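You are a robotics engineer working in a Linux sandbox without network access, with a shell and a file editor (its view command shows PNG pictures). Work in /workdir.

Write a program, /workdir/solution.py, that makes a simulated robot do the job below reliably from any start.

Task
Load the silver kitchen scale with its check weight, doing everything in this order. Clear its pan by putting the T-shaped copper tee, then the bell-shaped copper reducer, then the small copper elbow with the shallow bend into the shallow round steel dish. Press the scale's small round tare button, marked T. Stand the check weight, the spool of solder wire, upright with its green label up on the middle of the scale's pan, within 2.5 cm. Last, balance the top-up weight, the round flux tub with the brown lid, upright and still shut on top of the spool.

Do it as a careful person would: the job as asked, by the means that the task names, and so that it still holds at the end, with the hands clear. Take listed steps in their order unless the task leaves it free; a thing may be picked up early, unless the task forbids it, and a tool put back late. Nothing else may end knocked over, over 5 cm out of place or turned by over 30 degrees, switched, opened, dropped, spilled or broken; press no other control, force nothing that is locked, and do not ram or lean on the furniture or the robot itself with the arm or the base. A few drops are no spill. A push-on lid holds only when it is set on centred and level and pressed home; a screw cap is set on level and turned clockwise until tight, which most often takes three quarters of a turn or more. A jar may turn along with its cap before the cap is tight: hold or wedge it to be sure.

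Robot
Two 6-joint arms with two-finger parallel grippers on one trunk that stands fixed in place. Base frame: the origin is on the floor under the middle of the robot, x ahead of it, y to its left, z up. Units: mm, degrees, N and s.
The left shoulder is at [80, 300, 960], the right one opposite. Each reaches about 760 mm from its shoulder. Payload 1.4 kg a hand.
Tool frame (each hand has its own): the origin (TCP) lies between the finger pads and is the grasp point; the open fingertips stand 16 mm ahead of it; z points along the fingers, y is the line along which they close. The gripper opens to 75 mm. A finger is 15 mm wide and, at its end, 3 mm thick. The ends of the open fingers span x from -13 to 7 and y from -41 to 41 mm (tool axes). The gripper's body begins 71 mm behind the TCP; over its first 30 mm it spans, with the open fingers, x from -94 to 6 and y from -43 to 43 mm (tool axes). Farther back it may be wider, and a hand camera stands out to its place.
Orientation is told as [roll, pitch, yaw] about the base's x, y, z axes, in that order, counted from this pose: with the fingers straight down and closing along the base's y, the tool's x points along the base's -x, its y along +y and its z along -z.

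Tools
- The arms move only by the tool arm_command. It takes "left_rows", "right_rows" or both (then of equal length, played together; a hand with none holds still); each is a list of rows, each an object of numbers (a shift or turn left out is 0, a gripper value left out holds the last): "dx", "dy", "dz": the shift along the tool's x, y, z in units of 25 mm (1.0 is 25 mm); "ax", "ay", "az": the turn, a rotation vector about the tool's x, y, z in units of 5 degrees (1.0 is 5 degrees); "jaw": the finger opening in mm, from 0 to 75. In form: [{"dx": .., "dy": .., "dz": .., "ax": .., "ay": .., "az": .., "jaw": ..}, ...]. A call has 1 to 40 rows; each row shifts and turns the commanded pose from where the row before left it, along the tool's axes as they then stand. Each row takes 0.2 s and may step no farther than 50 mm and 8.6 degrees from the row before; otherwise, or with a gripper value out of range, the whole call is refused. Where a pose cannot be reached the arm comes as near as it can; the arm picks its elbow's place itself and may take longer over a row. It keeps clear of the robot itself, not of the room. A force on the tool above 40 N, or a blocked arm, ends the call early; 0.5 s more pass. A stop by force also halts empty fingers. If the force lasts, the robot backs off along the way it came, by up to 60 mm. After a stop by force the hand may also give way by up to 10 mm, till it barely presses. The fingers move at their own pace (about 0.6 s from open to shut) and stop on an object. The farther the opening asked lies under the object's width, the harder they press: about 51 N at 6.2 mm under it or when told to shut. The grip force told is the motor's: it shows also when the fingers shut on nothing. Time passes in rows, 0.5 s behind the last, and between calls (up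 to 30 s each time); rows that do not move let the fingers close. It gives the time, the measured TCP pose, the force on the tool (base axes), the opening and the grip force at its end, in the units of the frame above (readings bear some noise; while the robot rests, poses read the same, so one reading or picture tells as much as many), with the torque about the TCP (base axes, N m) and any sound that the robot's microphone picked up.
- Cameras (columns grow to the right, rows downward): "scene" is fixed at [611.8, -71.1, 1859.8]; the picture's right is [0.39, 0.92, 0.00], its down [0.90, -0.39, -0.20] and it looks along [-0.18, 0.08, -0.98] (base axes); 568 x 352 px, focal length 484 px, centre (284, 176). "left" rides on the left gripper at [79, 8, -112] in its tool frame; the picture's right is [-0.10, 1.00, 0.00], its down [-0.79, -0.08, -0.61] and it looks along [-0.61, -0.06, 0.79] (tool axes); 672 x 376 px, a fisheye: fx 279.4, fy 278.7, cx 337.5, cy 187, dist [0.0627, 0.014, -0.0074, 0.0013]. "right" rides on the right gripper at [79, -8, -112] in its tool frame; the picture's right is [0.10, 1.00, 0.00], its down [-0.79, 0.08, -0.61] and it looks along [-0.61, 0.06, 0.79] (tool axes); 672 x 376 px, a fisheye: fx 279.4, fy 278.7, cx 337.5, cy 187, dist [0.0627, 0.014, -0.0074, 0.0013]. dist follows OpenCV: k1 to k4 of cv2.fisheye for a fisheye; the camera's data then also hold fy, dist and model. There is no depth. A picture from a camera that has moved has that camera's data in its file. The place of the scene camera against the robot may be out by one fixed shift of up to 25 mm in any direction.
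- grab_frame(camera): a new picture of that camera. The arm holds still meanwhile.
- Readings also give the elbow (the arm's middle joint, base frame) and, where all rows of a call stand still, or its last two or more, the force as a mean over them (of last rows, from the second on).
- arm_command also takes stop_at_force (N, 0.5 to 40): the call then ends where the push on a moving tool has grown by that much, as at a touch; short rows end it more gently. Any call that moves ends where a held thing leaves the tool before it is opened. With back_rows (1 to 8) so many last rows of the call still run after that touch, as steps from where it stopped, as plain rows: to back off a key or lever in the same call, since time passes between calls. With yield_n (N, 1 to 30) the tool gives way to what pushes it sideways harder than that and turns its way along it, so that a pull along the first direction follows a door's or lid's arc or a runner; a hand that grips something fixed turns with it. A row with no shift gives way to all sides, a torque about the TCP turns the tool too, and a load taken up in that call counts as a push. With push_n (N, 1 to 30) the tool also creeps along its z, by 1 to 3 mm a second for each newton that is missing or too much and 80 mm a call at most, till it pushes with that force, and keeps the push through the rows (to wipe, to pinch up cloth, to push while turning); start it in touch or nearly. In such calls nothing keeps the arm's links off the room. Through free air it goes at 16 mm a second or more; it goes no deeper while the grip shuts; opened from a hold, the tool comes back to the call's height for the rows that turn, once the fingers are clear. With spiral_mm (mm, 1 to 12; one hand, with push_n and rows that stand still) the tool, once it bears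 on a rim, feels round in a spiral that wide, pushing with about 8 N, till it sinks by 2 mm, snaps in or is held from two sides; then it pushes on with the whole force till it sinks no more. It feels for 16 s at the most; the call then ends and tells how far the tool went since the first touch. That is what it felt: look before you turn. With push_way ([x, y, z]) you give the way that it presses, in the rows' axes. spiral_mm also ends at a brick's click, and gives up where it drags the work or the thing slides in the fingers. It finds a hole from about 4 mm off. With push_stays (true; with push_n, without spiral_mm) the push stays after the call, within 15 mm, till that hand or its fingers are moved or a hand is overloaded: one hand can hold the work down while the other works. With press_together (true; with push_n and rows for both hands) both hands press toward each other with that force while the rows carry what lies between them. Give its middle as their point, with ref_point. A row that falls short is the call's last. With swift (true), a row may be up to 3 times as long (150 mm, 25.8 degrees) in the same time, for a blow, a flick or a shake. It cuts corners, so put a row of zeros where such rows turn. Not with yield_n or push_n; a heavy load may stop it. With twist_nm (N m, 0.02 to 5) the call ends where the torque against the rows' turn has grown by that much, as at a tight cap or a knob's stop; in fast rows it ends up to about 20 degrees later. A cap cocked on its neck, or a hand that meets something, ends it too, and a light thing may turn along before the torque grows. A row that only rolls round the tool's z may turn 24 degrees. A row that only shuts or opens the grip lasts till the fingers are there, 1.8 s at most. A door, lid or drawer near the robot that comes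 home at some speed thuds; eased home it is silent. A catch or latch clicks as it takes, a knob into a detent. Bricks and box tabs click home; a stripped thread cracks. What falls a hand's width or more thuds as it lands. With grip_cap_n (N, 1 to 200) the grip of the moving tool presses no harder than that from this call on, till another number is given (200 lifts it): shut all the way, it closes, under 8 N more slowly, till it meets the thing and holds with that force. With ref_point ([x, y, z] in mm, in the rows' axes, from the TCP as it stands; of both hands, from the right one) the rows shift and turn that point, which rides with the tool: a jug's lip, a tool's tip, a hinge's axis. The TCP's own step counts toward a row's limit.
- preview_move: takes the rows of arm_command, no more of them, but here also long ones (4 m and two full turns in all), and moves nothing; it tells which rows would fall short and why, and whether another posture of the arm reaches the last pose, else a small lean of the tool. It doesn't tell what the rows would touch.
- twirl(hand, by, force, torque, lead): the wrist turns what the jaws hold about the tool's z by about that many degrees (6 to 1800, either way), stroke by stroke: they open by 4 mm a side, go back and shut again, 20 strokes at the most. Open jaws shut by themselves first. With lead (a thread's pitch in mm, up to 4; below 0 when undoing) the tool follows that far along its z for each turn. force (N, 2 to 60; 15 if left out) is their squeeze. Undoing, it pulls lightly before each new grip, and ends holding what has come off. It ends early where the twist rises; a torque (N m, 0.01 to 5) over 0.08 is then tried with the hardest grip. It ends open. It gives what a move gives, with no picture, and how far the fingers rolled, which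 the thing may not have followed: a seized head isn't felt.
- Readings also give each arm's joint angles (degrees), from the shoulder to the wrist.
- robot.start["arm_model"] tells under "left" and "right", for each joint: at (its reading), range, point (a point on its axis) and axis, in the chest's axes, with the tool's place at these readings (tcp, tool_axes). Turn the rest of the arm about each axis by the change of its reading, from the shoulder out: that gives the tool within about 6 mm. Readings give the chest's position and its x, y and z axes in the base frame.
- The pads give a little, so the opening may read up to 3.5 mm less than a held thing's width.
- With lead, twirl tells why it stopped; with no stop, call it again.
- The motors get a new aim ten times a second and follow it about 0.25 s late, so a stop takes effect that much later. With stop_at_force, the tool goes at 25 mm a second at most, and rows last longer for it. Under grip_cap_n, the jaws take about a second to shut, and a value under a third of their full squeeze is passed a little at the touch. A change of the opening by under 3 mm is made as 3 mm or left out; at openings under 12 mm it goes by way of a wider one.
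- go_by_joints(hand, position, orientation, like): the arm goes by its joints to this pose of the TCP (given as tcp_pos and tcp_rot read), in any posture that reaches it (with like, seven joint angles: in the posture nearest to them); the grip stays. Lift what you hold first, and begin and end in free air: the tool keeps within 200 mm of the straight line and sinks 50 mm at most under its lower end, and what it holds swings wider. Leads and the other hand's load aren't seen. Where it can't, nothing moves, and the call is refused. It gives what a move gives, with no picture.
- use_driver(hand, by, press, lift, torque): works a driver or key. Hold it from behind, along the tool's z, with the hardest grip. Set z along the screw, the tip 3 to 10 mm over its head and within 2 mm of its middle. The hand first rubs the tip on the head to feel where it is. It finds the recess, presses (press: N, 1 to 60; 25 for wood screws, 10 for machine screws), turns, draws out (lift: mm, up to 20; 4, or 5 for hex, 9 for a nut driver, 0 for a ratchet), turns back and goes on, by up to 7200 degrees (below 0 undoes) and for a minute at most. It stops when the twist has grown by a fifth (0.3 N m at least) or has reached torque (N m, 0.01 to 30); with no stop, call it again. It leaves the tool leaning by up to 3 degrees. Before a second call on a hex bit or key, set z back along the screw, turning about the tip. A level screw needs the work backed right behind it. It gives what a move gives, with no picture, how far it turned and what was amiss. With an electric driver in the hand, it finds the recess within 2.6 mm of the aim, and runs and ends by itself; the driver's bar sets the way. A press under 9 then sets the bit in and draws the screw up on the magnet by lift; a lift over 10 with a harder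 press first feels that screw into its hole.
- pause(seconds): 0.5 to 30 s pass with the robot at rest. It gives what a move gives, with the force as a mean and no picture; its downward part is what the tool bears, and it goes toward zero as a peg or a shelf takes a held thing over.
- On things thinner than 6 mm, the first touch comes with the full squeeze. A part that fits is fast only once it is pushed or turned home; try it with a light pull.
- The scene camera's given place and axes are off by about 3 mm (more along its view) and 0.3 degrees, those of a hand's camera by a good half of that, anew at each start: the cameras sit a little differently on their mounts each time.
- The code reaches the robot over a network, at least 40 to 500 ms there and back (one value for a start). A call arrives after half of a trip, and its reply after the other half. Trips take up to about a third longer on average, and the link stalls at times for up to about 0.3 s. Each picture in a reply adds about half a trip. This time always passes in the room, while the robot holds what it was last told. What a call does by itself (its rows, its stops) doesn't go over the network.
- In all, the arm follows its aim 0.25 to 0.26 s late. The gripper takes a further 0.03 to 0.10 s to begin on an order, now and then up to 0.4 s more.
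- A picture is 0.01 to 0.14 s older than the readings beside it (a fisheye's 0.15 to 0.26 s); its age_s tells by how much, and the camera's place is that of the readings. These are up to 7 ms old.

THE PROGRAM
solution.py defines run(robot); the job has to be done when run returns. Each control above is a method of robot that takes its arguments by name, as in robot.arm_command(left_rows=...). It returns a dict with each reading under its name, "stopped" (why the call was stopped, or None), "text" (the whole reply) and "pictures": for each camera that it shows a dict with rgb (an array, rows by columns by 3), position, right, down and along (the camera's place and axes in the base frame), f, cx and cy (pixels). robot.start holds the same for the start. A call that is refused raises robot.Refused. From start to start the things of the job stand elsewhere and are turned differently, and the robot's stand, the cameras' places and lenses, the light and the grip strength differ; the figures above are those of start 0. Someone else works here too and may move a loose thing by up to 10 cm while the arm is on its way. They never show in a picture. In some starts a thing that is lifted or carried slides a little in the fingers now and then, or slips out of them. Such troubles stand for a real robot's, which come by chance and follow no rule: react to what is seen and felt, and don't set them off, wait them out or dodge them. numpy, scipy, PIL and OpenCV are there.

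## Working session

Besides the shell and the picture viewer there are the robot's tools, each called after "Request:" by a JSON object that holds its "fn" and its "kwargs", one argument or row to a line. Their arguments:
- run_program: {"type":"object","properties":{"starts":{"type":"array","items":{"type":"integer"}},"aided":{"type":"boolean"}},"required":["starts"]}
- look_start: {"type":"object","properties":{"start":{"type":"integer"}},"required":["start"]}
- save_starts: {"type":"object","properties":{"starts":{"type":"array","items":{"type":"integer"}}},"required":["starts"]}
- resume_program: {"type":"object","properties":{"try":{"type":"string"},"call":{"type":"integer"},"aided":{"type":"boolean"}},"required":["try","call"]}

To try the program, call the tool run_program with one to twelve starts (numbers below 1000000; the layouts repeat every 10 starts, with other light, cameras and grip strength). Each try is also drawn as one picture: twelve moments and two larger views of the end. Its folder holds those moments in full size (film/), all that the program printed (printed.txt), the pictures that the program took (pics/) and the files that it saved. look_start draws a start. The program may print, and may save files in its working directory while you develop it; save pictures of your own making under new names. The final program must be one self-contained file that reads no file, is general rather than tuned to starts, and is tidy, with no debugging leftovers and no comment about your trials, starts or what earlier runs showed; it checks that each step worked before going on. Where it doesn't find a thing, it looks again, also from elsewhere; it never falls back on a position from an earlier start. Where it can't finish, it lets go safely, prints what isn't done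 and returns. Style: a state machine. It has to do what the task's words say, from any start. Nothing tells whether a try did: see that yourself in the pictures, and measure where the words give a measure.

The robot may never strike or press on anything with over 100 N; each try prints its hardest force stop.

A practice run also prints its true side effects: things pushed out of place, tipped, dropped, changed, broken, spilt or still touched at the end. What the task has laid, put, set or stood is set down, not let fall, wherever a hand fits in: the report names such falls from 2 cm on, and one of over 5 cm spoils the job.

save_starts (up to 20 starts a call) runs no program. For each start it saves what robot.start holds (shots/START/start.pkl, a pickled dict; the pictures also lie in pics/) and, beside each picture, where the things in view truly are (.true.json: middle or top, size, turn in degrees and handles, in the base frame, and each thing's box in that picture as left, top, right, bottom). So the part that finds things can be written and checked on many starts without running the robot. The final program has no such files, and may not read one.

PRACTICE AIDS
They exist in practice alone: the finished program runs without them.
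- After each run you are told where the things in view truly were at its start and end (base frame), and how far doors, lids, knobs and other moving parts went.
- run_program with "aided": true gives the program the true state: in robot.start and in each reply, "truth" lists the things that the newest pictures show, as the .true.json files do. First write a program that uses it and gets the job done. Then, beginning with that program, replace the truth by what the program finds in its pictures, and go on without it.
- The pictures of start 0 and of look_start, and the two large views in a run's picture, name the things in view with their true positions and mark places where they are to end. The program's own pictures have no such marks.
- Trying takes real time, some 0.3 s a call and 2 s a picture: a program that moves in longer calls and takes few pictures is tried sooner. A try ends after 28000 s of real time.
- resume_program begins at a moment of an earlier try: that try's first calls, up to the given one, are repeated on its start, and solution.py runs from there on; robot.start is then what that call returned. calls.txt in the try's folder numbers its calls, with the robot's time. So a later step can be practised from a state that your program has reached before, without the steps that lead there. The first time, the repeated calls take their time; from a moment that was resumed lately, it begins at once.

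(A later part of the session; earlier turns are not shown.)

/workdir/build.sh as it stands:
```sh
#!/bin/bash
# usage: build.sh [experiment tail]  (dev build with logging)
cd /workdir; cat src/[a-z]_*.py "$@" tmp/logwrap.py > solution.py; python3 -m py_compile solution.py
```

```bash
cd /workdir; cat src/g_plan.py
```

```text
class Obstacles:
    """The things as solids: floors, which a hand or its load may come down to, and walls, which it must clear."""

    FAR = 40.0

    def __init__(self, things, level, stand=None):
        self.level, self.floors, self.walls = level, [], []
        for thing in things:
            reach = np.linalg.norm(thing.corners() - thing.middle(), axis=1).max() + self.FAR + 20
            solid = lambda shapes: (thing, thing.middle(), reach, shapes)
            if thing.name == "dish":
                self.floors.append(solid([upright(0, DISH_BASE, DISH_FLOOR)]))
                self.walls.append(solid([DishWall()]))
            else:
                (self.floors if thing.name in ("scale", stand) else self.walls).append(solid(thing.shapes))

    def gaps(self, poses, balls):
        """For each pose of a body made of balls, its least distance to a floor and to a wall."""
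        points, gaps = poses.world(balls[:, :3]), []
        for solids, gap in ((self.floors, points[..., 2] - self.level), (self.walls, np.full(points.shape[:-1], 99.0))):
            for thing, middle, reach, shapes in solids:
                near = (np.abs(points - middle) < reach).all(axis=-1) & (points[..., 2] < self.level + 150)
                own = thing.own(points[near])
                gap[near] = np.minimum(gap[near], np.min([shape.distance(own) for shape in shapes], axis=0))
            gaps.append(np.minimum((gap - balls[:, 3]).min(axis=-1), self.FAR))
        return gaps


def shortfall(value, wanted):
    return np.maximum(wanted - value, 0)


def reach_cost(arm, poses, lift):
    """What it costs that the arm is near its limits at these poses or just above them; endless beyond them."""
    near = poses[len(poses.p) // 2]
    spare = np.minimum(arm.spare(poses, near), arm.spare(poses.shifted(UP * lift), near))
    return np.where(spare < 4, np.inf, 0.004 * shortfall(spare, 35) ** 2)


def gap_cost(floor, wall):
    return np.where((floor < -0.5) | (wall < 0.5), np.inf, 0.15 * shortfall(wall, 7) ** 2)


def cheapest(cost, count):
    order = np.argsort(cost)[:count]
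    return order[np.isfinite(cost[order])]


# A way to take a thing: the spot between the fingers and the heading of their closing line in the thing's frame
# (None for a round thing), its width there, the point of the finger that comes to the spot, how far short of the
# spot that stays, the fingertips' height over the support, and a cost.
Grip = namedtuple("Grip", "spot across width pad short height cost")
TIP_PAD, FLAT_PAD, EDGE_PAD = vec(0, 0, 10), vec(-4, 0, 2), vec(-13, 0, 7)
GRIPS = {
    "tee": [Grip(vec(*spot, 0), across, width, TIP_PAD, 0, 2.5, cost) for spot, across, width, cost in (
        ((-2, 7), 90, 38, 0), ((19, 0), 90, 24, 1), ((-22, 0), 90, 17, 2), ((0, 0), 0, 58, 2), ((-2, 20), 0, 18, 3))],
    "elbow": [Grip(vec(*spot, 0), across, width, TIP_PAD, 0, 1.5, cost) for spot, across, width, cost in (
        ((-0.6, 1.5), 112.5, 21, 0), ((-11, 0), 90, 17, 0.7), ((7.6, 7.6), 135, 17, 0.7), ((-2.5, 6), 22.5, 40, 2))],
    "reducer": [Grip(vec(0, 0, 18), None, 43, FLAT_PAD, 0, 6, 0)],
    "spool": [Grip(vec(0, 0, 21), None, 58, FLAT_PAD, 0, 9, 0)],
    "tub": [Grip(vec(0, 0, 30), None, 74, EDGE_PAD, 3, 10, 0)],
}
Grasp = namedtuple("Grasp", "cost pose opening width held")


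def grasps(arm, bench, thing, near):
    """Ways for an arm to take a thing, the best first."""
    found = []
    obstacles = Obstacles(bench.but("tub") if thing.name == "tub" else bench.but(), bench["scale"].p[2])
    for grip in GRIPS[thing.name]:
        spot = thing.point(grip.spot)
        bearing, lying = arm.bearing(spot), abs(thing.R[2, 2]) < 0.5
        free = grip.across is None and not lying
        facing = heading(thing.R[:, 2]) if lying else heading(thing.R @ yawed(grip.across or 0)[:, 0]) + 90
        facing = bearing if free else bearing + wrap(facing - bearing, 180)
        skew, lean, tilt = grid(np.arange(-48, 49, 8) if free else np.arange(-20, 21, 5),
                                np.arange(34 if thing.name == "tub" else 10, 61, 3),
                                [0] if free else [0, -8, 8, -16, 16])
        axes = tool_axes(facing + skew, lean, tilt)
        for play in (10, 6):
            opening = min(grip.width + 2 * play, FULL_OPENING)
            poses = Pose(spot - axes @ grip.pad - grip.short * yawed(facing + skew)[..., 0], axes)
            tips = poses.world(fingers(opening, [FINGER[0, 0]]).reshape(-1, 3))[..., 2].min(axis=1)
            poses.p[:, 2] += thing.foot() + grip.height - tips
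            cost = (grip.cost + (0.02 if free else 0.06) * np.abs(skew) + 0.1 * np.abs(tilt)
                    + 0.03 * np.abs(lean - (42 if thing.name == "tub" else 30)) + 0.015 * shortfall(43, lean) ** 2
                    + 0.02 * shortfall(560, apart(spot, arm.linkage.base)) + reach_cost(arm, poses, 45))
            if near:
                cost += 0.05 * stride(near.twist_to(poses))
            best = cheapest(cost, 250)
            floor, wall = obstacles.gaps(poses[best], hand_balls(opening))
            cost = cost[best] + gap_cost(floor, wall)
            for k, total in zip(best[cheapest(cost, 40)], cost[cheapest(cost, 40)]):
                aligned = yawed(0 if free else skew[k])
                held = poses[k].inverse() @ Pose(spot + aligned @ (thing.p - spot), aligned @ thing.R)
                found.append(Grasp(total, poses[k], opening, grip.width, thing.at(held)))
    return sorted(found, key=lambda grasp: grasp.cost)


def spots_for(bench, name):
    """Where the middle of a thing may come to, at the height of the support, and the name of that support."""
    if name == "spool":
        return bench["scale"].world(PAN_MIDDLE[None]), "scale"
    if name == "tub":
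        return bench["spool"].world(UP[None] * SPOOL_HEIGHT), "spool"
    offsets = np.column_stack(grid(np.arange(-48, 49, 6), np.arange(-48, 49, 6), [DISH_BASE]))
    return bench["dish"].p + offsets[np.hypot(*offsets[:, :2].T) < 48], "dish"


# The places in the dish (away from the arm, to its left) that leave room for what follows, and what a mm off costs.
PACKING = {"tee": (vec(0, 40, 0), 0.15), "reducer": (vec(28, -26, 0), 0.08), "elbow": (vec(-28, -15, 0), 0.01)}


def release_opening(width):
    return min(width + 8, FULL_OPENING)


Place = namedtuple("Place", "cost pose fall")


def placing(arm, bench, held, rest, width, near=None, limit=np.inf):
    """The best way, if one costs less than limit, to set a held thing down in about the attitude of rest.

    A fitting may be tipped a little, and is let go just above the dish's floor where the hand doesn't fit in.
    """
    spots, support = spots_for(bench, held.name)
    tips, rises = (vec(0, -10, 10, 20), [0, 12, 27]) if support == "dish" else (vec(0), [0])
    level, balls = rest.R @ held.R.T, hand_balls(release_opening(width), held)
    tipped = about(LEFT, -np.radians(tips)) @ yawed(90 - heading(level[:, 1])) @ level
    foot, lowest = ((tipped[:, 2] @ (points - held.middle()).T).min(axis=1) for points in (held.skin(), balls[:, :3]))
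    index, skew, tip, rise = grid(np.arange(len(spots)), np.arange(-40, 41, 8), np.arange(len(tips)), rises)
    axes, fall = yawed(arm.bearing(spots[index]) + skew) @ tipped[tip], shortfall(lowest, foot)[tip] + rise
    poses = Pose(spots[index] - axes @ held.middle() + np.outer(fall - foot[tip], UP), axes)
    cost = (0.02 * np.abs(skew) + (0.25 if held.name == "reducer" else 0.08) * np.abs(tips[tip]) + 0.3 * fall + 0.4 * rise
            + 0.02 * shortfall(48, np.degrees(np.arccos(-axes[:, 2, 2]))) ** 2
            + reach_cost(arm, poses, 30 if support == "dish" else 15))
    if support == "dish":
        dish = bench["dish"].p
        cost += PACKING[held.name][1] * apart(spots[index], dish + yawed(arm.bearing(dish)) @ PACKING[held.name][0])
    if near:
        cost += 0.03 * stride(near.twist_to(poses))
    obstacles, best = Obstacles(bench.but(held.name), bench["scale"].p[2], support), None
    for batch in np.array_split(np.argsort(cost), len(cost) // 200 + 1):
        if cost[batch[0]] >= limit:
            break
        total = cost[batch] + gap_cost(*obstacles.gaps(poses[batch], balls))
        if total.min() < limit:
            limit, k = total.min(), batch[np.argmin(total)]
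            best = Place(limit, poses[k], fall[k])
    return best


def plan_transfer(arms, bench, thing, near=None):
    """The arm and the grasp with which a thing is best taken and set down at its goal."""
    limit, plan = np.inf, None
    for arm in arms:
        tried = []
        for grasp in grasps(arm, bench, thing, near):
            if len(tried) == 16 or grasp.cost >= limit:
                break
            if all(stride(grasp.pose.twist_to(other)) > 19 for other in tried):
                tried.append(grasp.pose)
                place = placing(arm, bench, grasp.held, thing, grasp.width, limit=limit - grasp.cost)
                if place:
                    limit, plan = grasp.cost + place.cost - 0.3, (arm, grasp)
    if not plan:
        raise Trouble(f"no way to bring the {thing.name} to its place")
    return plan


def plan_press(arms, bench):
    """The arm and the pose at which its shut fingertips touch the middle of the tare button."""
    button, plans = bench["scale"].point(BUTTON), []
    for arm in arms:
        skew, lean = grid(np.arange(-30, 31, 10), np.arange(12, 50, 3))
        axes = tool_axes(arm.bearing(button) + skew, lean)
        poses = Pose(button - axes @ FINGERTIP, axes)
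        wall = Obstacles(bench.but(), bench["scale"].p[2]).gaps(poses, hand_balls(0))[1]
        cost = 0.02 * np.abs(skew) + 0.05 * lean + reach_cost(arm, poses, 50) + gap_cost(0, wall)
        plans.append((cost.min(), arm, poses[np.argmin(cost)]))
    cost, arm, pose = min(plans, key=lambda plan: plan[0])
    if not np.isfinite(cost):
        raise Trouble("no way to the tare button")
    return arm, pose


def route(arm, goal, balls, obstacles, margin):
    """Poses on the lowest way to the goal that keeps a margin: the straight line, lifted and drawn in as needed."""
    start = arm.pose
    twist = start.twist_to(goal)
    count = int(stride(twist) // 16) + 2
    line = start.moved(np.linspace(0, 1, count)[:, None] * twist)
    lift, pull = grid(np.arange(0, 131, 8), np.arange(0, 106, 15))
    step = np.hypot(lift - lift[:, None], pull - pull[:, None])
    step = np.where(step > 23, np.inf, 0.002 * step ** 2)
    layers = []
    for k in range(count):
        offsets = np.outer(lift, UP) - np.outer(pull, yawed(arm.bearing(line.p[k]))[:, 0])
        poses = Pose(line.p[k] + offsets, np.tile(line.R[k], (len(lift), 1, 1)))
        gap = np.minimum(*obstacles.gaps(poses, balls))
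        layers.append((poses, 0.012 * lift + 0.008 * pull + 0.1 * shortfall(gap, margin) ** 2
                       + 5 * shortfall(gap, 0) ** 2 + shortfall(arm.spare(poses, line[k]), 6) ** 2, gap))
    layers = layers[:1] * 5 + layers + layers[-1:] * 5
    total, sources = np.where(lift + pull == 0, 0, np.inf), []
    for _, cost, _ in layers[1:]:
        sources.append(np.argmin(total + step, axis=1))
        total = np.min(total + step, axis=1) + cost
    nodes = [0]
    for source in sources[::-1]:
        nodes.insert(0, source[nodes[0]])
    gaps = [gap[node] for (_, _, gap), node in zip(layers, nodes)]
    if min(gaps) < min(gaps[0], gaps[-1], 0) - 2:
        raise Trouble("the way is blocked")
    return [poses[node] for (poses, _, _), node in zip(layers, nodes)]
```

```bash
cd /workdir; cat src/h_job.py; cat tmp/logwrap.py; cat tmp/brief.py
```

```text
SURVEY_ORDER = ["scale", "dish", "spool", "tub", "reducer", "tee", "elbow"]
STEPS = {"tee": "put the tee into the dish", "reducer": "put the reducer into the dish",
         "elbow": "put the elbow into the dish", "tare": "press the tare button",
         "spool": "stand the spool on the middle of the pan", "tub": "balance the tub on the spool"}
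DESTINATION = {"tee": "dish", "reducer": "dish", "elbow": "dish", "spool": "scale", "tub": "spool"}

# How a thing is handled: the grip's cap and the weight (N), how high it is lifted and how high it hovers over its place.
Handling = namedtuple("Handling", "squeeze weight lift hover")
HANDLING = {"tee": Handling(30, 0.6, 24, 34), "reducer": Handling(30, 0.8, 28, 34), "elbow": Handling(30, 0.2, 24, 34),
            "spool": Handling(200, 4.6, 38, 20), "tub": Handling(200, 1.7, 24, 14)}
PRESS_FORCE = 5.0
NUDGE = 5.0
MOST_TRIES = 6
AT_REST, IN_QUESTION, IN_HAND, IN_HAND_UNTURNED = (1, 0, 0, 1), (3, 0, 0, 5), (4, 5, 8, 8), (3, 4, 0, 0)


class Job:
    """The state machine: each state is a method that gives the next one."""

    def __init__(self, robot):
        self.robot, self.bench = robot, Bench()
        self.arms = [Arm(robot, side) for side in ("left", "right")]
        self.arm = self.step = self.grasp = self.held = self.origin = self.place = self.target = None
        self.missing, self.tared, self.tries = list(SURVEY_ORDER), False, Counter()

    def run(self):
        state = self.clear_view
        while state:
            try:
                state = state()
            except (Trouble, self.robot.Refused) as trouble:
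                print(f"Trouble in {state.__name__} ({self.step}): {trouble}")
                self.tries["trouble"] += 1
                state = self.recover if self.tries["trouble"] < 4 * MOST_TRIES else self.report()

    # Seeing

    def scene(self):
        return Camera(self.robot.grab_frame(camera="scene")["pictures"]["scene"])

    def load(self):
        return self.held.at(self.arm.pose @ self.held)

    def look(self, *in_question):
        """Refine the hand's pose, the things and the load by the hand's camera.

        Gives the picture and, by name, how well each thing that should be in sight fits it.
        """
        things, carried = self.bench.but(), [self.load()] if self.held else []
        slack = [IN_QUESTION if thing.name in in_question else AT_REST for thing in things]
        camera, fitted = self.arm.look(things + carried, slack + [IN_HAND] * len(carried))
        match, share = Outline(camera, fitted).agreement(camera, len(fitted))
        self.bench.things.update({thing.name: thing for thing, m in zip(fitted[:len(things)], match) if m > 0.2})
        if self.held:
            self.follow_load(camera)
        return camera, {thing.name: m for thing, m, s in zip(fitted, match, share) if s > 0.15}

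    def follow_load(self, camera):
        """Find the load, which may have slid down in the fingers. The spool's coil hides how it is tilted."""
        last, taken = self.load(), self.held.at(self.arm.pose @ self.grasp.held)
        room = taken.foot() - self.bench.level_under(taken.middle(), taken.name)
        slides = np.arange(0, min(room + 2, np.ptp(taken.corners()[:, 2]) - 8), 5)
        best, slack = 0.2, IN_HAND_UNTURNED if taken.name == "spool" else IN_HAND
        for thing in [last] + [taken.at(taken.shifted(-UP * slide)) for slide in slides]:
            match, share = settle(camera, thing, slack, self.bench.but())
            score = match - 0.003 * np.linalg.norm(thing.middle() - taken.middle())
            if score > best and share > 0.1:
                best, self.held = score, thing.at(self.arm.pose.inverse() @ thing)

    def confirm(self, name):
        """Look at a thing; if it fits badly, see whether two cameras agree better on another place for it."""
        for _ in range(2):
            camera, matches = self.look(name)
            if matches.get(name, 1) > CONVINCING[name] + 0.1:
                return
            views, known = (self.scene(), camera), self.bench[name]
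            others = self.bench.but(name) + ([self.load()] if self.held else [])
            places = [known.at(known)] + [self.bench.seek(view, name, *self.bench.zone(name), others)[1] for view in views]
            scores = [sum(likeness(view, thing, others) for view in views) for thing in places]
            found = places[np.argmax(scores + vec(0.05, 0, 0))]
            if max(scores) < CONVINCING[name] + 0.05:
                break
            if apart(found.middle(), known.middle()) < 8:
                return
            print(f"The {name} has been moved.")
            self.bench.put(found)
        raise Trouble(f"lost sight of the {name}")

    def done(self, step):
        if step == "tare":
            return self.tared
        if step not in self.bench.things or DESTINATION[step] not in self.bench.things or step in self.missing:
            return False
        middle = self.bench[step].middle()
        return self.bench.in_dish(middle) if step in FITTINGS else apart(middle, spots_for(self.bench, step)[0][0]) < 18

    # Moving

    def travel(self, goal, margin=18, speed=130):
        obstacles = Obstacles(self.bench.but(), self.bench["scale"].p[2])
        opening = self.arm.width if self.held else max(self.arm.width, self.arm.jaw)
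        self.arm.go(*route(self.arm, goal, hand_balls(opening, self.held), obstacles, margin), speed=speed)

    def park(self, arm):
        """Take a hand up and aside, out of the scene camera's view of the work."""
        azimuth = np.sign(arm.linkage.base[1]) * (30 + 8 * min(self.tries["search"], 3))
        goal = Pose(arm.linkage.base + 250 * yawed(azimuth)[:, 0] + 90 * UP, tool_axes(azimuth, 15))
        if np.linalg.norm(goal.p - arm.pose.p) < 25:
            return
        arm.jaw = FULL_OPENING / 2
        if arm is self.arm:
            self.travel(goal, margin=30, speed=170)
        else:
            arm.go(arm.pose.shifted(UP * shortfall(arm.pose.p[2], goal.p[2] - 70)), goal, speed=170)

    def lookout(self, point):
        """Bring the hand to a safe height, from where its camera sees round a point, and look."""
        azimuth = self.arm.bearing(point)
        out = np.clip(apart(point, self.arm.linkage.base) - 190, 240, 380)
        place = np.r_[self.arm.linkage.base[:2], self.bench["scale"].p[2] + 145] + out * yawed(azimuth)[:, 0]
        self.arm.go(Pose(place, tool_axes(azimuth, 20)), speed=170)
        return self.look()[0]

    def find_hand(self):
        """Before an arm comes near anything, learn from a lookout where its hand truly is."""
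        if not self.arm.error.sights:
            self.lookout(self.bench["scale"].p)
        if not self.arm.error.sights:
            raise Trouble("the hand's camera does not find the things")

    @staticmethod
    def backed_off(pose, way):
        return pose.shifted(way * (0.25 * UP - pose.R[:, 2]))

    @staticmethod
    def level_back(pose, way):
        return pose.shifted(-way * yawed(heading(pose.R[:, 2]))[:, 0])

    def slide_off_lid(self):
        """The open fingers may cling to the tub's lid: draw them back and down, which presses it onto its support."""
        for back, down in ((17, 13), (12, 20), (12, 20)):
            if np.linalg.norm(self.arm.pose.p - self.bench["tub"].point(GRIPS["tub"][0].spot)) < 27:
                self.arm.go(self.level_back(self.arm.pose, back).shifted(-UP * down), speed=20, touching=True)
                self.look("tub")

    def withdraw(self, way):
        if self.step == "tub" and self.arm.width > LID_RADIUS * 1.9:
            self.slide_off_lid()
        self.arm.go(self.backed_off(self.arm.pose, way), speed=45)

    def check_load(self):
        if self.arm.width < self.grasp.width - 12:
            raise Trouble(f"the {self.step} is not in the fingers")

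    # States

    def clear_view(self):
        for arm in self.arms:
            self.park(arm)
        self.arm = None
        return self.survey

    def survey(self):
        stacked = self.step == "tub" and self.done("tub")
        names = [name for name in SURVEY_ORDER if not (stacked and name == "spool")]
        self.missing = self.bench.survey(self.scene(), names, self.tries["search"])
        return self.choose_step

    def choose_step(self):
        self.step = next((step for step in STEPS if not self.done(step)), None)
        if self.step is None:
            return self.report
        if {"scale", self.step, DESTINATION.get(self.step)} & set(self.missing):
            return self.search
        self.tries[self.step] += 1
        if self.tries[self.step] > MOST_TRIES:
            return self.report
        return self.aim if self.step == "tare" else self.approach

    def search(self):
        """Look for what the scene camera didn't show from the hands' cameras, then from it once more."""
        print("Not seen:", ", ".join(self.missing))
        self.tries["search"] += 1
        if self.tries["search"] > MOST_TRIES:
            return self.report
        for self.arm in self.arms if "scale" not in self.missing else []:
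            self.find_hand()
            camera = self.lookout(self.bench.zone(self.missing[0])[0])
            self.missing = self.bench.survey(camera, self.missing, self.tries["search"])
            self.park(self.arm)
            if not self.missing:
                return self.choose_step
        return self.clear_view

    def approach(self):
        """Close in on the thing in stages, with a look and a new plan at each."""
        self.arm, self.grasp = plan_transfer(self.arms, self.bench, self.bench[self.step])
        self.find_hand()
        for way, margin in ((65, 25), (24, 8)):
            for _ in range(3):
                self.arm.jaw, before = self.grasp.opening, self.grasp.pose
                self.travel(self.backed_off(before, way), margin, speed=2 * way)
                self.confirm(self.step)
                self.grasp = plan_transfer([self.arm], self.bench, self.bench[self.step], before)[1]
                if stride(before.twist_to(self.grasp.pose)) < way / 2:
                    break
        return self.take

    def take(self):
        """Bring the fingers round the thing, check that they are there, and shut them.

        The tub's lid is wider than the jaws: they come at it level, nudge it till it lies against both, and pinch it there.
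        """
        arm, name = self.arm, self.step
        relative = self.bench[name].inverse() @ self.grasp.pose
        leeway = vec(3.5, 4, 3) if name in ("tee", "elbow") else vec(5, 5, 4)
        for _ in range(5):
            goal = self.bench[name] @ relative
            arm.go(*[self.level_back(goal, way) for way in ((12, -NUDGE) if name == "tub" else (0,))], speed=25)
            if self.look(name)[1].get(name, 1) < CONVINCING[name] - 0.1:
                raise Trouble(f"the {name} is not between the fingers")
            goal = self.bench[name] @ relative
            if np.all(np.abs((goal.p - arm.pose.p) @ yawed(heading(goal.R[:, 2]))) < leeway):
                break
            self.withdraw(16)
        else:
            raise Trouble("the hand does not come to its place")
        arm.grip(0, HANDLING[name].squeeze)
        if abs(arm.width - self.grasp.width) > (2 if name == "tub" else 7):
            raise Trouble(f"the fingers shut to {arm.width:.0f} mm instead of {self.grasp.width}")
        self.origin, self.held = self.bench.things.pop(name), self.grasp.held
        return self.lift

    def lift(self):
        """Raise the load straight up, and see that the soft arm has really got there.

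        The move ends a little downward, as an arm that sags behind an upward move counts as blocked.
        """
        goal = self.arm.pose.shifted(UP * HANDLING[self.step].lift)
        self.arm.bear(HANDLING[self.step].weight, self.held.middle())
        for _ in range(3):
            self.arm.go(goal.shifted(UP * 10), goal, speed=35)
            self.check_load()
            if goal.p[2] - self.arm.pose.p[2] < 6:
                self.look()
                return self.carry
        raise Trouble(f"the {self.step} does not come up")

    def plan_place(self):
        self.place = placing(self.arm, self.bench, self.held, self.origin, self.arm.width, self.place and self.place.pose)
        if not self.place:
            raise Trouble(f"no way to set the {self.step} down with this grip")
        return self.place.pose.shifted(UP * HANDLING[self.step].hover)

    def carry(self):
        """Bring the load to just above its place, as a look from there confirms it."""
        self.place = None
        above = self.plan_place()
        for _ in range(4):
            self.travel(above, margin=18 if self.step == "spool" else 14, speed=80)
            self.check_load()
            self.confirm(DESTINATION[self.step])
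            if self.step == "tub" and not self.done("spool"):
                raise Trouble("the spool has left the middle of the pan")
            above = self.plan_place()
            if apart(above.p, self.arm.pose.p) < 9 and stride(above.twist_to(self.arm.pose)) < 25:
                return self.set_down
        raise Trouble(f"the {self.step} does not come over its place")

    def set_down(self):
        self.arm.go(self.place.pose.shifted(UP * 10), self.place.pose.shifted(-UP * 2), speed=25, touching=True)
        self.check_load()
        self.confirm(DESTINATION[self.step])
        load, spots = self.load(), spots_for(self.bench, self.step)[0]
        if apart(spots, load.middle()).min() > 7 + 2 * self.tries[self.step]:
            self.arm.go(self.arm.pose.shifted(UP * 16), speed=35)
            self.tries[self.step] += 1
            if self.tries[self.step] > MOST_TRIES:
                raise Trouble(f"the {self.step} keeps missing its place")
            return self.carry
        gap = load.foot() - spots[0, 2] - self.place.fall
        self.arm.bear(0)
        self.arm.go(self.arm.pose.shifted(-UP * np.clip(gap + 2, 2, 12)), speed=8, touching=True)
        return self.let_go

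    def let_go(self):
        load = self.load()
        load.p[2] += self.bench.level_under(load.middle(), self.step) - load.foot()
        self.bench.things[self.step], self.held = load, None
        self.arm.grip(release_opening(self.arm.width))
        self.withdraw(40)
        self.look(self.step)
        return self.clear_view

    def aim(self):
        self.arm, self.target = plan_press(self.arms, self.bench)
        self.find_hand()
        self.arm.jaw = 0
        for height in (50, 14):
            self.travel(self.target.shifted(UP * height), margin=height / 2, speed=2.5 * height)
            self.confirm("scale")
            self.target = plan_press([self.arm], self.bench)[1]
        return self.press

    def press(self):
        """Rest the fingertips on the button and push, harder on a later try, till it clicks."""
        self.arm.go(self.target, speed=15, touching=True)
        self.tared = self.arm.heard("click")
        self.look("scale")
        tips = self.arm.pose.point(FINGERTIP)
        if apart(tips, self.bench["scale"].point(BUTTON)) < 5:
            self.arm.push(-UP * (PRESS_FORCE + 2 * self.tries["tare"]))
            self.tared |= self.arm.heard("click")
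        self.withdraw(40)
        return self.clear_view

    def recover(self):
        """Set down what the hand still holds, open it, and draw back."""
        arm, load = self.arm, self.held
        if load and arm.width > self.grasp.width - 12 and self.tries["putting back"] < 2:
            self.tries["putting back"] += 1
            home = self.origin @ load.inverse()
            self.travel(home.shifted(UP * 14), margin=12, speed=80)
            arm.go(home, speed=25, touching=True)
            arm.bear(0)
            arm.go(arm.pose.shifted(-UP * 4), speed=8, touching=True)
            self.tries["putting back"] = 0
            return self.let_go
        if load:
            self.bench.things[self.step], self.held = load.at(arm.pose @ load), None
            arm.bear(0)
        if arm and self.grasp and self.step != "tare" and arm.width > 5:
            arm.grip(max(self.grasp.opening, arm.jaw))
        if arm:
            self.withdraw(40)
        return self.clear_view

    def report(self):
        undone = [words for step, words in STEPS.items() if not self.done(step)]
        print("Not done: " + "; ".join(undone) if undone else "The job is done.")


def run(robot):
    Job(robot).run()


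import pickle as _pickle, time as _time, traceback as _tb
np.set_printoptions(precision=1, suppress=True, linewidth=200)
_dbg = open('dbg.txt', 'w'); _looks = []; _clock = [0]; _job = [None]
def _d(*a): print(*a, file=_dbg, flush=True)
class _Rec:
    def __init__(s, robot):
        s._r = robot; s.start = robot.start; s.Refused = robot.Refused; s.log = [('start', {}, robot.start)]
    def __getattr__(s, name):
        def f(**k):
            r = getattr(s._r, name)(**k); s.log.append((name, k, r)); _clock[0] = r.get('clock', _clock[0])
            extra = [l for l in r['text'].split('\n') if name == 'arm_command' and not l.startswith(('left', 'right', 'chest', 'clock', 'stops so'))]
            if extra: _d('    !', len(s.log) - 1, extra)
            return r
        return f
def _n(): return len(_job[0].robot.log) - 1
def _wrap(cls, name, after, before=None):
    f = getattr(cls, name)
    def g(s, *a, **k):
        if before: before(s, a, k)
        r = f(s, *a, **k); after(s, r, a, k); return r
    g.__name__ = name; setattr(cls, name, g)
def _look(s, r, a, k):
    cam, fitted = r; m, sh = Outline(cam, fitted).agreement(cam, len(fitted))
    _looks.append((_n(), s.side, cam.p, cam.R, [(t.name, t.p, t.R) for t in fitted], [(t.name, t.p, t.R) for t in a[0]], s.pose.p, s.pose.R))
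    e = s.error.predict(s.q)[0]
    _d(f'    look {_n()} s{cam.score:.0f} err', e[:3], np.degrees(e[3:]), ' '.join(f'{t.name[:3]}{x*100:.0f}/{y*100:.0f}' + (f'd{np.linalg.norm(t.p-o.p):.0f}' if np.linalg.norm(t.p-o.p) > 1.5 else '') for t, o, x, y in zip(fitted, a[0], m, sh) if y > .05))
_wrap(Arm, 'look', _look)
_wrap(Arm, 'go', lambda s, r, a, k: _d(f'    go {_n()} to', a[-1].p, 'miss', s.pose.p - a[-1].p, f'{np.degrees(np.linalg.norm(s.pose.twist_to(a[-1])[3:])):.1f} ln{np.degrees(np.arccos(-s.pose.R[2,2])):.0f} w{s.width} F', np.array(s.reply[s.side + '_ft_force'])))
_wrap(Arm, 'grip', lambda s, r, a, k: _d(f'    grip {_n()}', a, s.width, s.reply[s.side + '_grip_force']))
_wrap(Bench, 'seek', lambda s, r, a, k: _d(f'    seek {a[1]} {r[0]:.2f}', r[1].p, round(heading(r[1].R[:, 0])), round(r[1].R[2, 2])))
_wrap(Job, 'follow_load', lambda s, r, a, k: _d('    held', s.load().middle() - s.held.at(s.arm.pose @ s.grasp.held).middle(), f'tilt {np.degrees(np.linalg.norm(turn_vector(s.held.R @ s.grasp.held.R.T))):.0f}'))
_lk = likeness
def likeness(*a):
    r = _lk(*a)
    if _tb.extract_stack(limit=3)[0].name == '<listcomp>' and _tb.extract_stack(limit=4)[0].name == 'confirm' and _tb.extract_stack(limit=2)[0].name == '<genexpr>': _d(f'      like {r:.2f}', a[1].p)
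    return r
for _name, _f in list(vars(Job).items()):
    if _name in 'clear_view survey search approach take lift carry set_down let_go aim press recover report'.split():
        _wrap(Job, _name, lambda *a: None, lambda s, a, k, _name=_name: _d(_name, s.step, s.arm and s.arm.side, 'call', _n(), 't', _clock[0]))
def run(robot):
    rec = _Rec(robot); job = _job[0] = Job(rec)
    try: job.run()
    except BaseException: _d(_tb.format_exc()); raise
    finally:
        for n, k, r in rec.log:
            for p in r.get('pictures', {}).values(): p['rgb'] = cv2.imencode('.png', np.ascontiguousarray(p['rgb']))[1]
        _pickle.dump(rec.log, open('log.pkl', 'wb')); _pickle.dump(_looks, open('looks.pkl', 'wb'))
# brief.py RUNNUMBER: compact check of a run's logs
import sys,glob,re
for d in sorted(glob.glob(f'/workdir/runs/{sys.argv[1]}_*')):
    L=open(d+'/dbg.txt').read().split('\n'); out=[]; st=''
    for l in L:
        w=l.split()
        if not w: continue
        if l[0]!=' ':
            st=w[0]+':'+(w[1] if len(w)>1 else '')
            if w[0] in('search','recover','Traceback'): out.append(st+'@'+w[-3])
            if w[0]=='take': out.append(w[1][:3]+w[2][0].upper())
        elif w[0]=='look' and int(w[2][1:])<30: out.append(f'[{st} look{w[1]} {w[2]}]')
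        elif w[0]=='go':
            m=[float(x) for x in re.search(r'miss \[([^]]*)\]',l)[1].split()]
            if max(map(abs,m))>6.5: out.append(f'[{st} go{w[1]} miss {m}]')
        elif w[0]=='seek' and not st.startswith('survey'): out.append(f'[{st} seek {w[1]} {w[2]}]')
        elif w[0]=='!' : out.append(f'[{st} {l.strip()[2:90]}]')
        elif w[0]=='grip' and '(0,' in l: out.append(w[-2])
    print(d.split('/')[-1],' '.join(out))
```

```bash
cd /workdir; ./build.sh; cp solution.py versions/v028.py
```

```text
(no output)
```

Request:
{"fn": "run_program", "kwargs": {
  "starts": [200,201,202,203,206]
}}

```text
start 200: the program ran to its end; ended at 253 s after 118 calls; force stops 0; side effects: none; picture: runs/028_start200/film.png
truly, at the start (base frame, mm): copper tee middle [608.0, 67.0, 919.0], turned 90.0 degrees; steel parts dish middle [646.0, 214.0, 911.0], turned 170.0 degrees; copper reducer coupling middle [619.0, -33.0, 942.0], turned -18.0 degrees; shallow copper elbow middle [545.0, 75.0, 917.0], turned 90.0 degrees; kitchen scale tare button middle [474.0, -35.0, 909.0], slid to -0.0 (shut 0.0, open 2.0); solder wire spool middle [556.0, -214.0, 911.0], turned 90.0 degrees; kitchen scale pan top [578.0, 20.0, 908.0], turned -90.0 degrees; flux tub middle [460.0, 210.0, 908.0], turned 90.0 degrees; flux tub lid middle [460.0, 210.0, 924.0], turned 90.0 degrees; eighth bend of the thin copper strip middle [420.0, 541.0, 890.0], turned to -0.0 degrees (shut 0.0, open 70.0); seventh bend of the thin copper strip middle [457.0, 542.0, 890.0], turned to -0.0 degrees (shut 0.0, open 70.0); sixth bend of the thin copper strip middle [493.0, 542.0, 890.0], turned to -0.0 degrees (shut 0.0, open 70.0); fifth bend of the thin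 copper strip middle [529.0, 543.0, 890.0], turned to -0.0 degrees (shut 0.0, open 70.0); thin copper strip middle [565.0, 543.0, 890.0], turned 90.0 degrees; kitchen scale middle [560.0, 20.0, 899.0], turned -90.0 degrees; fourth bend of the thin copper strip middle [601.0, 544.0, 890.0], turned to -0.0 degrees (shut 0.0, open 70.0)
truly, at the end (base frame, mm): copper tee middle [670.0, 236.0, 915.0], turned 85.0 degrees; steel parts dish middle [646.0, 214.0, 911.0], turned 170.0 degrees; copper reducer coupling middle [648.0, 184.0, 938.0], turned -25.0 degrees; shallow copper elbow middle [616.0, 224.0, 913.0], turned 58.0 degrees; kitchen scale tare button middle [474.0, -35.0, 909.0], slid to -0.0 (shut 0.0, open 2.0); solder wire spool middle [548.0, 8.0, 929.0], turned 115.0 degrees; kitchen scale pan top [578.0, 20.0, 908.0], turned -90.0 degrees; flux tub middle [576.0, 23.0, 968.0], turned 77.0 degrees; first bend of the large copper sheet middle [628.0, 600.0, 890.0], turned to -0.0 degrees (shut 0.0, open 45.0)
truly, parts that move: kitchen scale tare button slides from 0 (shut) to 2 (open) mm: -0 at the start, -0 to 2 on the way, -0 at the end; eighth bend of the thin copper strip turns from 0 (shut) to 70 (open) degrees: -0 at the start, -0 to -0 on the way, -0 at the end; seventh bend of the thin copper strip turns from 0 (shut) to 70 (open) degrees: -0 at the start, -0 to -0 on the way, -0 at the end; sixth bend of the thin copper strip turns from 0 (shut) to 70 (open) degrees: -0 at the start, -0 to -0 on the way, -0 at the end; fifth bend of the thin copper strip turns from 0 (shut) to 70 (open) degrees: -0 at the start, -0 to -0 on the way, -0 at the end; fourth bend of the thin copper strip turns from 0 (shut) to 70 (open) degrees: -0 at the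 start, -0 to -0 on the way, -0 at the end; third bend of the thin copper strip turns from 0 (shut) to 70 (open) degrees: -0 at the start, -0 to -0 on the way, -0 at the end; second bend of the thin copper strip turns from 0 (shut) to 70 (open) degrees: -0 at the start, -0 to -0 on the way, -0 at the end
The job is done.

start 201: the program ran to its end; ended at 271 s after 122 calls; force stops 0; side effects: none; picture: runs/028_start201/film.png
truly, at the start (base frame, mm): copper tee middle [558.0, 117.0, 919.0], turned 90.0 degrees; steel parts dish middle [589.0, 258.0, 911.0], turned 81.0 degrees; copper reducer coupling middle [472.0, 39.0, 942.0], turned 70.0 degrees; shallow copper elbow middle [495.0, 125.0, 917.0], turned 90.0 degrees; kitchen scale tare button middle [424.0, 15.0, 909.0], slid to -0.0 (shut 0.0, open 2.0); solder wire spool middle [490.0, -142.0, 911.0], turned 90.0 degrees; kitchen scale pan top [528.0, 70.0, 908.0], turned -90.0 degrees; flux tub middle [410.0, 260.0, 908.0], turned 90.0 degrees; flux tub lid middle [410.0, 260.0, 924.0], turned 90.0 degrees; kitchen scale middle [510.0, 70.0, 899.0], turned -90.0 degrees; tape measure middle [660.0, -130.0, 923.0], turned 120.0 degrees; eighth bend of the thin copper strip middle [370.0, 591.0, 890.0], turned to -0.0 degrees (shut 0.0, open 70.0); seventh bend of the thin copper strip middle [407.0, 592.0, 890.0], turned to -0.0 degrees (shut 0.0, open 70.0); sixth bend of the thin copper strip middle [443.0, 592.0, 890.0], turned to -0.0 degrees (shut 0.0, open 70.0); fifth bend of the thin copper strip middle [479.0, 593.0, 890.0], turned to -0.0 degrees (shut 0.0, open 70.0); thin copper strip middle [515.0, 593.0, 890.0], turned 90.0 degrees
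truly, at the end (base frame, mm): copper tee middle [598.0, 289.0, 915.0], turned 90.0 degrees; steel parts dish middle [589.0, 258.0, 911.0], turned 81.0 degrees; copper reducer coupling middle [603.0, 234.0, 938.0], turned 96.0 degrees; shallow copper elbow middle [563.0, 255.0, 913.0], turned 77.0 degrees; kitchen scale tare button middle [424.0, 15.0, 909.0], slid to -0.0 (shut 0.0, open 2.0); solder wire spool middle [501.0, 55.0, 929.0], turned 123.0 degrees; kitchen scale pan top [528.0, 70.0, 908.0], turned -90.0 degrees; flux tub middle [530.0, 71.0, 968.0], turned 71.0 degrees; seventh bend of the thin copper strip middle [407.0, 592.0, 890.0], turned to -0.0 degrees (shut 0.0, open 70.0); sixth bend of the thin copper strip middle [443.0, 592.0, 890.0], turned to -0.0 degrees (shut 0.0, open 70.0); fifth bend of the thin copper strip middle [479.0, 593.0, 890.0], turned to -0.0 degrees (shut 0.0, open 70.0); thin copper strip middle [515.0, 593.0, 890.0], turned 90.0 degrees; fourth bend of the thin copper strip middle [551.0, 594.0, 890.0], turned to -0.0 degrees (shut 0.0, open 70.0); third bend of the thin copper strip middle [587.0, 594.0, 890.0], turned to -0.0 degrees (shut 0.0, open 70.0); first bend of the large copper sheet middle [578.0, 650.0, 890.0], turned to -0.0 degrees (shut 0.0, open 45.0); second bend of the thin copper strip middle [623.0, 595.0, 890.0], turned to -0.0 degrees (shut 0.0, open 70.0)
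truly, parts that move: kitchen scale tare button slides from 0 (shut) to 2 (open) mm: -0 at the start, -0 to 2 on the way, -0 at the end; eighth bend of the thin copper strip turns from 0 (shut) to 70 (open) degrees: -0 at the start, -0 to -0 on the way, -0 at the end; seventh bend of the thin copper strip turns from 0 (shut) to 70 (open) degrees: -0 at the start, -0 to -0 on the way, -0 at the end; sixth bend of the thin copper strip turns from 0 (shut) to 70 (open) degrees: -0 at the start, -0 to -0 on the way, -0 at the end; fifth bend of the thin copper strip turns from 0 (shut) to 70 (open) degrees: -0 at the start, -0 to -0 on the way, -0 at the end; fourth bend of the thin copper strip turns from 0 (shut) to 70 (open) degrees: -0 at the start, -0 to -0 on the way, -0 at the end; third bend of the thin copper strip turns from 0 (shut) to 70 (open) degrees: -0 at the start, -0 to -0 on the way, -0 at the end; second bend of the thin copper strip turns from 0 (shut) to 70 (open) degrees: -0 at the start, -0 to -0 on the way, -0 at the end
The spool has been moved.
The job is done.

start 202: the program ran to its end; ended at 250 s after 114 calls; force stops 0; side effects: none; picture: runs/028_start202/film.png
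truly, at the start (base frame, mm): copper tee middle [558.0, 67.0, 919.0], turned 90.0 degrees; steel parts dish middle [544.0, 206.0, 911.0], turned 174.0 degrees; copper reducer coupling middle [467.0, -2.0, 942.0], turned 96.0 degrees; shallow copper elbow middle [495.0, 75.0, 917.0], turned 90.0 degrees; kitchen scale tare button middle [424.0, -35.0, 909.0], slid to -0.0 (shut 0.0, open 2.0); solder wire spool middle [520.0, -207.0, 911.0], turned 90.0 degrees; kitchen scale pan top [528.0, 20.0, 908.0], turned -90.0 degrees; flux tub middle [410.0, 210.0, 908.0], turned 90.0 degrees; flux tub lid middle [410.0, 210.0, 924.0], turned 90.0 degrees; eighth bend of the thin copper strip middle [370.0, 541.0, 890.0], turned to -0.0 degrees (shut 0.0, open 70.0); seventh bend of the thin copper strip middle [407.0, 542.0, 890.0], turned to -0.0 degrees (shut 0.0, open 70.0); sixth bend of the thin copper strip middle [443.0, 542.0, 890.0], turned to -0.0 degrees (shut 0.0, open 70.0); fifth bend of the thin copper strip middle [479.0, 543.0, 890.0], turned to -0.0 degrees (shut 0.0, open 70.0); thin copper strip middle [515.0, 543.0, 890.0], turned 90.0 degrees; kitchen scale middle [510.0, 20.0, 899.0], turned -90.0 degrees; fourth bend of the thin copper strip middle [551.0, 544.0, 890.0], turned to -0.0 degrees (shut 0.0, open 70.0)
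truly, at the end (base frame, mm): copper tee middle [563.0, 227.0, 915.0], turned 82.0 degrees; steel parts dish middle [544.0, 206.0, 911.0], turned 174.0 degrees; copper reducer coupling middle [546.0, 176.0, 938.0], turned 79.0 degrees; shallow copper elbow middle [512.0, 207.0, 913.0], turned 50.0 degrees; kitchen scale tare button middle [424.0, -35.0, 909.0], slid to -0.0 (shut 0.0, open 2.0); solder wire spool middle [504.0, 6.0, 929.0], turned 122.0 degrees; kitchen scale pan top [528.0, 20.0, 908.0], turned -90.0 degrees; flux tub middle [532.0, 22.0, 968.0], turned 77.0 degrees; eighth bend of the thin copper strip middle [370.0, 541.0, 890.0], turned to -0.0 degrees (shut 0.0, open 70.0); seventh bend of the thin copper strip middle [407.0, 542.0, 890.0], turned to -0.0 degrees (shut 0.0, open 70.0); sixth bend of the thin copper strip middle [443.0, 542.0, 890.0], turned to -0.0 degrees (shut 0.0, open 70.0); fifth bend of the thin copper strip middle [479.0, 543.0, 890.0], turned to -0.0 degrees (shut 0.0, open 70.0); thin copper strip middle [515.0, 543.0, 890.0], turned 90.0 degrees; first bend of the large copper sheet middle [578.0, 600.0, 890.0], turned to -0.0 degrees (shut 0.0, open 45.0)
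truly, parts that move: kitchen scale tare button slides from 0 (shut) to 2 (open) mm: -0 at the start, -0 to 2 on the way, -0 at the end; eighth bend of the thin copper strip turns from 0 (shut) to 70 (open) degrees: -0 at the start, -0 to -0 on the way, -0 at the end; seventh bend of the thin copper strip turns from 0 (shut) to 70 (open) degrees: -0 at the start, -0 to -0 on the way, -0 at the end; sixth bend of the thin copper strip turns from 0 (shut) to 70 (open) degrees: -0 at the start, -0 to -0 on the way, -0 at the end; fifth bend of the thin copper strip turns from 0 (shut) to 70 (open) degrees: -0 at the start, -0 to -0 on the way, -0 at the end; fourth bend of the thin copper strip turns from 0 (shut) to 70 (open) degrees: -0 at the start, -0 to -0 on the way, -0 at the end; third bend of the thin copper strip turns from 0 (shut) to 70 (open) degrees: -0 at the start, -0 to -0 on the way, -0 at the end; second bend of the thin copper strip turns from 0 (shut) to 70 (open) degrees: -0 at the start, -0 to -0 on the way, -0 at the end
The job is done.

start 203: the program ran to its end; ended at 258 s after 116 calls; force stops 0; side effects: none; picture: runs/028_start203/film.png
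truly, at the start (base frame, mm): copper tee middle [558.0, 117.0, 919.0], turned 90.0 degrees; steel parts dish middle [654.0, 261.0, 911.0], turned -108.0 degrees; copper reducer coupling middle [493.0, 49.0, 942.0], turned 173.0 degrees; shallow copper elbow middle [495.0, 125.0, 917.0], turned 90.0 degrees; kitchen scale tare button middle [424.0, 15.0, 909.0], slid to -0.0 (shut 0.0, open 2.0); solder wire spool middle [447.0, -133.0, 911.0], turned 90.0 degrees; kitchen scale pan top [528.0, 70.0, 908.0], turned -90.0 degrees; flux tub middle [410.0, 260.0, 908.0], turned 90.0 degrees; flux tub lid middle [410.0, 260.0, 924.0], turned 90.0 degrees; kitchen scale middle [510.0, 70.0, 899.0], turned -90.0 degrees; tape measure middle [660.0, -130.0, 923.0], turned 120.0 degrees; seventh bend of the thin copper strip middle [407.0, 592.0, 890.0], turned to -0.0 degrees (shut 0.0, open 70.0); sixth bend of the thin copper strip middle [443.0, 592.0, 890.0], turned to -0.0 degrees (shut 0.0, open 70.0); fifth bend of the thin copper strip middle [479.0, 593.0, 890.0], turned to -0.0 degrees (shut 0.0, open 70.0); thin copper strip middle [515.0, 593.0, 890.0], turned 90.0 degrees; fourth bend of the thin copper strip middle [551.0, 594.0, 890.0], turned to -0.0 degrees (shut 0.0, open 70.0)
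truly, at the end (base frame, mm): copper tee middle [671.0, 290.0, 915.0], turned 89.0 degrees; steel parts dish middle [654.0, 261.0, 911.0], turned -108.0 degrees; copper reducer coupling middle [670.0, 235.0, 938.0], turned -160.0 degrees; shallow copper elbow middle [620.0, 261.0, 913.0], turned 66.0 degrees; kitchen scale tare button middle [424.0, 15.0, 909.0], slid to -0.0 (shut 0.0, open 2.0); solder wire spool middle [500.0, 53.0, 929.0], turned 122.0 degrees; kitchen scale pan top [528.0, 70.0, 908.0], turned -90.0 degrees; flux tub middle [526.0, 70.0, 968.0], turned 75.0 degrees; flux tub lid middle [526.0, 70.0, 984.0], turned 75.0 degrees
truly, parts that move: kitchen scale tare button slides from 0 (shut) to 2 (open) mm: -0 at the start, -0 to 2 on the way, -0 at the end; seventh bend of the thin copper strip turns from 0 (shut) to 70 (open) degrees: -0 at the start, -0 to -0 on the way, -0 at the end; sixth bend of the thin copper strip turns from 0 (shut) to 70 (open) degrees: -0 at the start, -0 to -0 on the way, -0 at the end; fifth bend of the thin copper strip turns from 0 (shut) to 70 (open) degrees: -0 at the start, -0 to -0 on the way, -0 at the end; fourth bend of the thin copper strip turns from 0 (shut) to 70 (open) degrees: -0 at the start, -0 to -0 on the way, -0 at the end; third bend of the thin copper strip turns from 0 (shut) to 70 (open) degrees: -0 at the start, -0 to -0 on the way, -0 at the end; first bend of the large copper sheet turns from 0 (shut) to 45 (open) degrees: -0 at the start, -0 to -0 on the way, -0 at the end; first bend of the thin copper strip turns from 0 (shut) to 70 (open) degrees: -0 at the start, -0 to -0 on the way, -0 at the end
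The job is done.

start 206: the program ran to its end; ended at 349 s after 134 calls; force stops 0; side effects: none; picture: runs/028_start206/film.png
truly, at the start (base frame, mm): copper tee middle [608.0, 17.0, 919.0], turned 90.0 degrees; steel parts dish middle [664.0, 170.0, 911.0], turned -123.0 degrees; copper reducer coupling middle [509.0, -55.0, 942.0], turned 103.0 degrees; shallow copper elbow middle [545.0, 25.0, 917.0], turned 90.0 degrees; kitchen scale tare button middle [474.0, -85.0, 909.0], slid to -0.0 (shut 0.0, open 2.0); solder wire spool middle [461.0, -267.0, 911.0], turned 90.0 degrees; kitchen scale pan top [578.0, -30.0, 908.0], turned -90.0 degrees; flux tub middle [460.0, 160.0, 908.0], turned 90.0 degrees; flux tub lid middle [460.0, 160.0, 924.0], turned 90.0 degrees; eighth bend of the thin copper strip middle [420.0, 491.0, 890.0], turned to -0.0 degrees (shut 0.0, open 70.0); seventh bend of the thin copper strip middle [457.0, 492.0, 890.0], turned to -0.0 degrees (shut 0.0, open 70.0); sixth bend of the thin copper strip middle [493.0, 492.0, 890.0], turned to -0.0 degrees (shut 0.0, open 70.0); fifth bend of the thin copper strip middle [529.0, 493.0, 890.0], turned to -0.0 degrees (shut 0.0, open 70.0); thin copper strip middle [565.0, 493.0, 890.0], turned 90.0 degrees; fourth bend of the thin copper strip middle [601.0, 494.0, 890.0], turned to -0.0 degrees (shut 0.0, open 70.0); kitchen scale middle [560.0, -30.0, 899.0], turned -90.0 degrees
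truly, at the end (base frame, mm): copper tee middle [688.0, 190.0, 916.0], turned 104.0 degrees; steel parts dish middle [664.0, 170.0, 911.0], turned -123.0 degrees; copper reducer coupling middle [642.0, 162.0, 938.0], turned 137.0 degrees; shallow copper elbow middle [669.0, 215.0, 913.0], turned 97.0 degrees; kitchen scale tare button middle [474.0, -85.0, 909.0], slid to -0.0 (shut 0.0, open 2.0); solder wire spool middle [548.0, -40.0, 929.0], turned 110.0 degrees; kitchen scale pan top [578.0, -30.0, 908.0], turned -90.0 degrees; flux tub middle [580.0, -25.0, 968.0], turned 80.0 degrees; fifth bend of the thin copper strip middle [529.0, 493.0, 890.0], turned to -0.0 degrees (shut 0.0, open 70.0); thin copper strip middle [565.0, 493.0, 890.0], turned 90.0 degrees; fourth bend of the thin copper strip middle [601.0, 494.0, 890.0], turned to -0.0 degrees (shut 0.0, open 70.0); third bend of the thin copper strip middle [637.0, 494.0, 890.0], turned to -0.0 degrees (shut 0.0, open 70.0); first bend of the large copper sheet middle [628.0, 550.0, 890.0], turned to -0.0 degrees (shut 0.0, open 45.0); second bend of the large copper sheet middle [628.0, 607.0, 890.0], turned to -0.0 degrees (shut 0.0, open 45.0); second bend of the thin copper strip middle [673.0, 495.0, 890.0], turned to -0.0 degrees (shut 0.0, open 70.0)
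truly, parts that move: kitchen scale tare button slides from 0 (shut) to 2 (open) mm: -0 at the start, -0 to 2 on the way, -0 at the end; eighth bend of the thin copper strip turns from 0 (shut) to 70 (open) degrees: -0 at the start, -0 to -0 on the way, -0 at the end; seventh bend of the thin copper strip turns from 0 (shut) to 70 (open) degrees: -0 at the start, -0 to -0 on the way, -0 at the end; sixth bend of the thin copper strip turns from 0 (shut) to 70 (open) degrees: -0 at the start, -0 to -0 on the way, -0 at the end; fifth bend of the thin copper strip turns from 0 (shut) to 70 (open) degrees: -0 at the start, -0 to -0 on the way, -0 at the end; fourth bend of the thin copper strip turns from 0 (shut) to 70 (open) degrees: -0 at the start, -0 to -0 on the way, -0 at the end; third bend of the thin copper strip turns from 0 (shut) to 70 (open) degrees: -0 at the start, -0 to -0 on the way, -0 at the end; second bend of the thin copper strip turns from 0 (shut) to 70 (open) degrees: -0 at the start, -0 to -0 on the way, -0 at the end
Trouble in carry (spool): stopped in row 8 (right hand): the held thing left the tool
The job is done.
```

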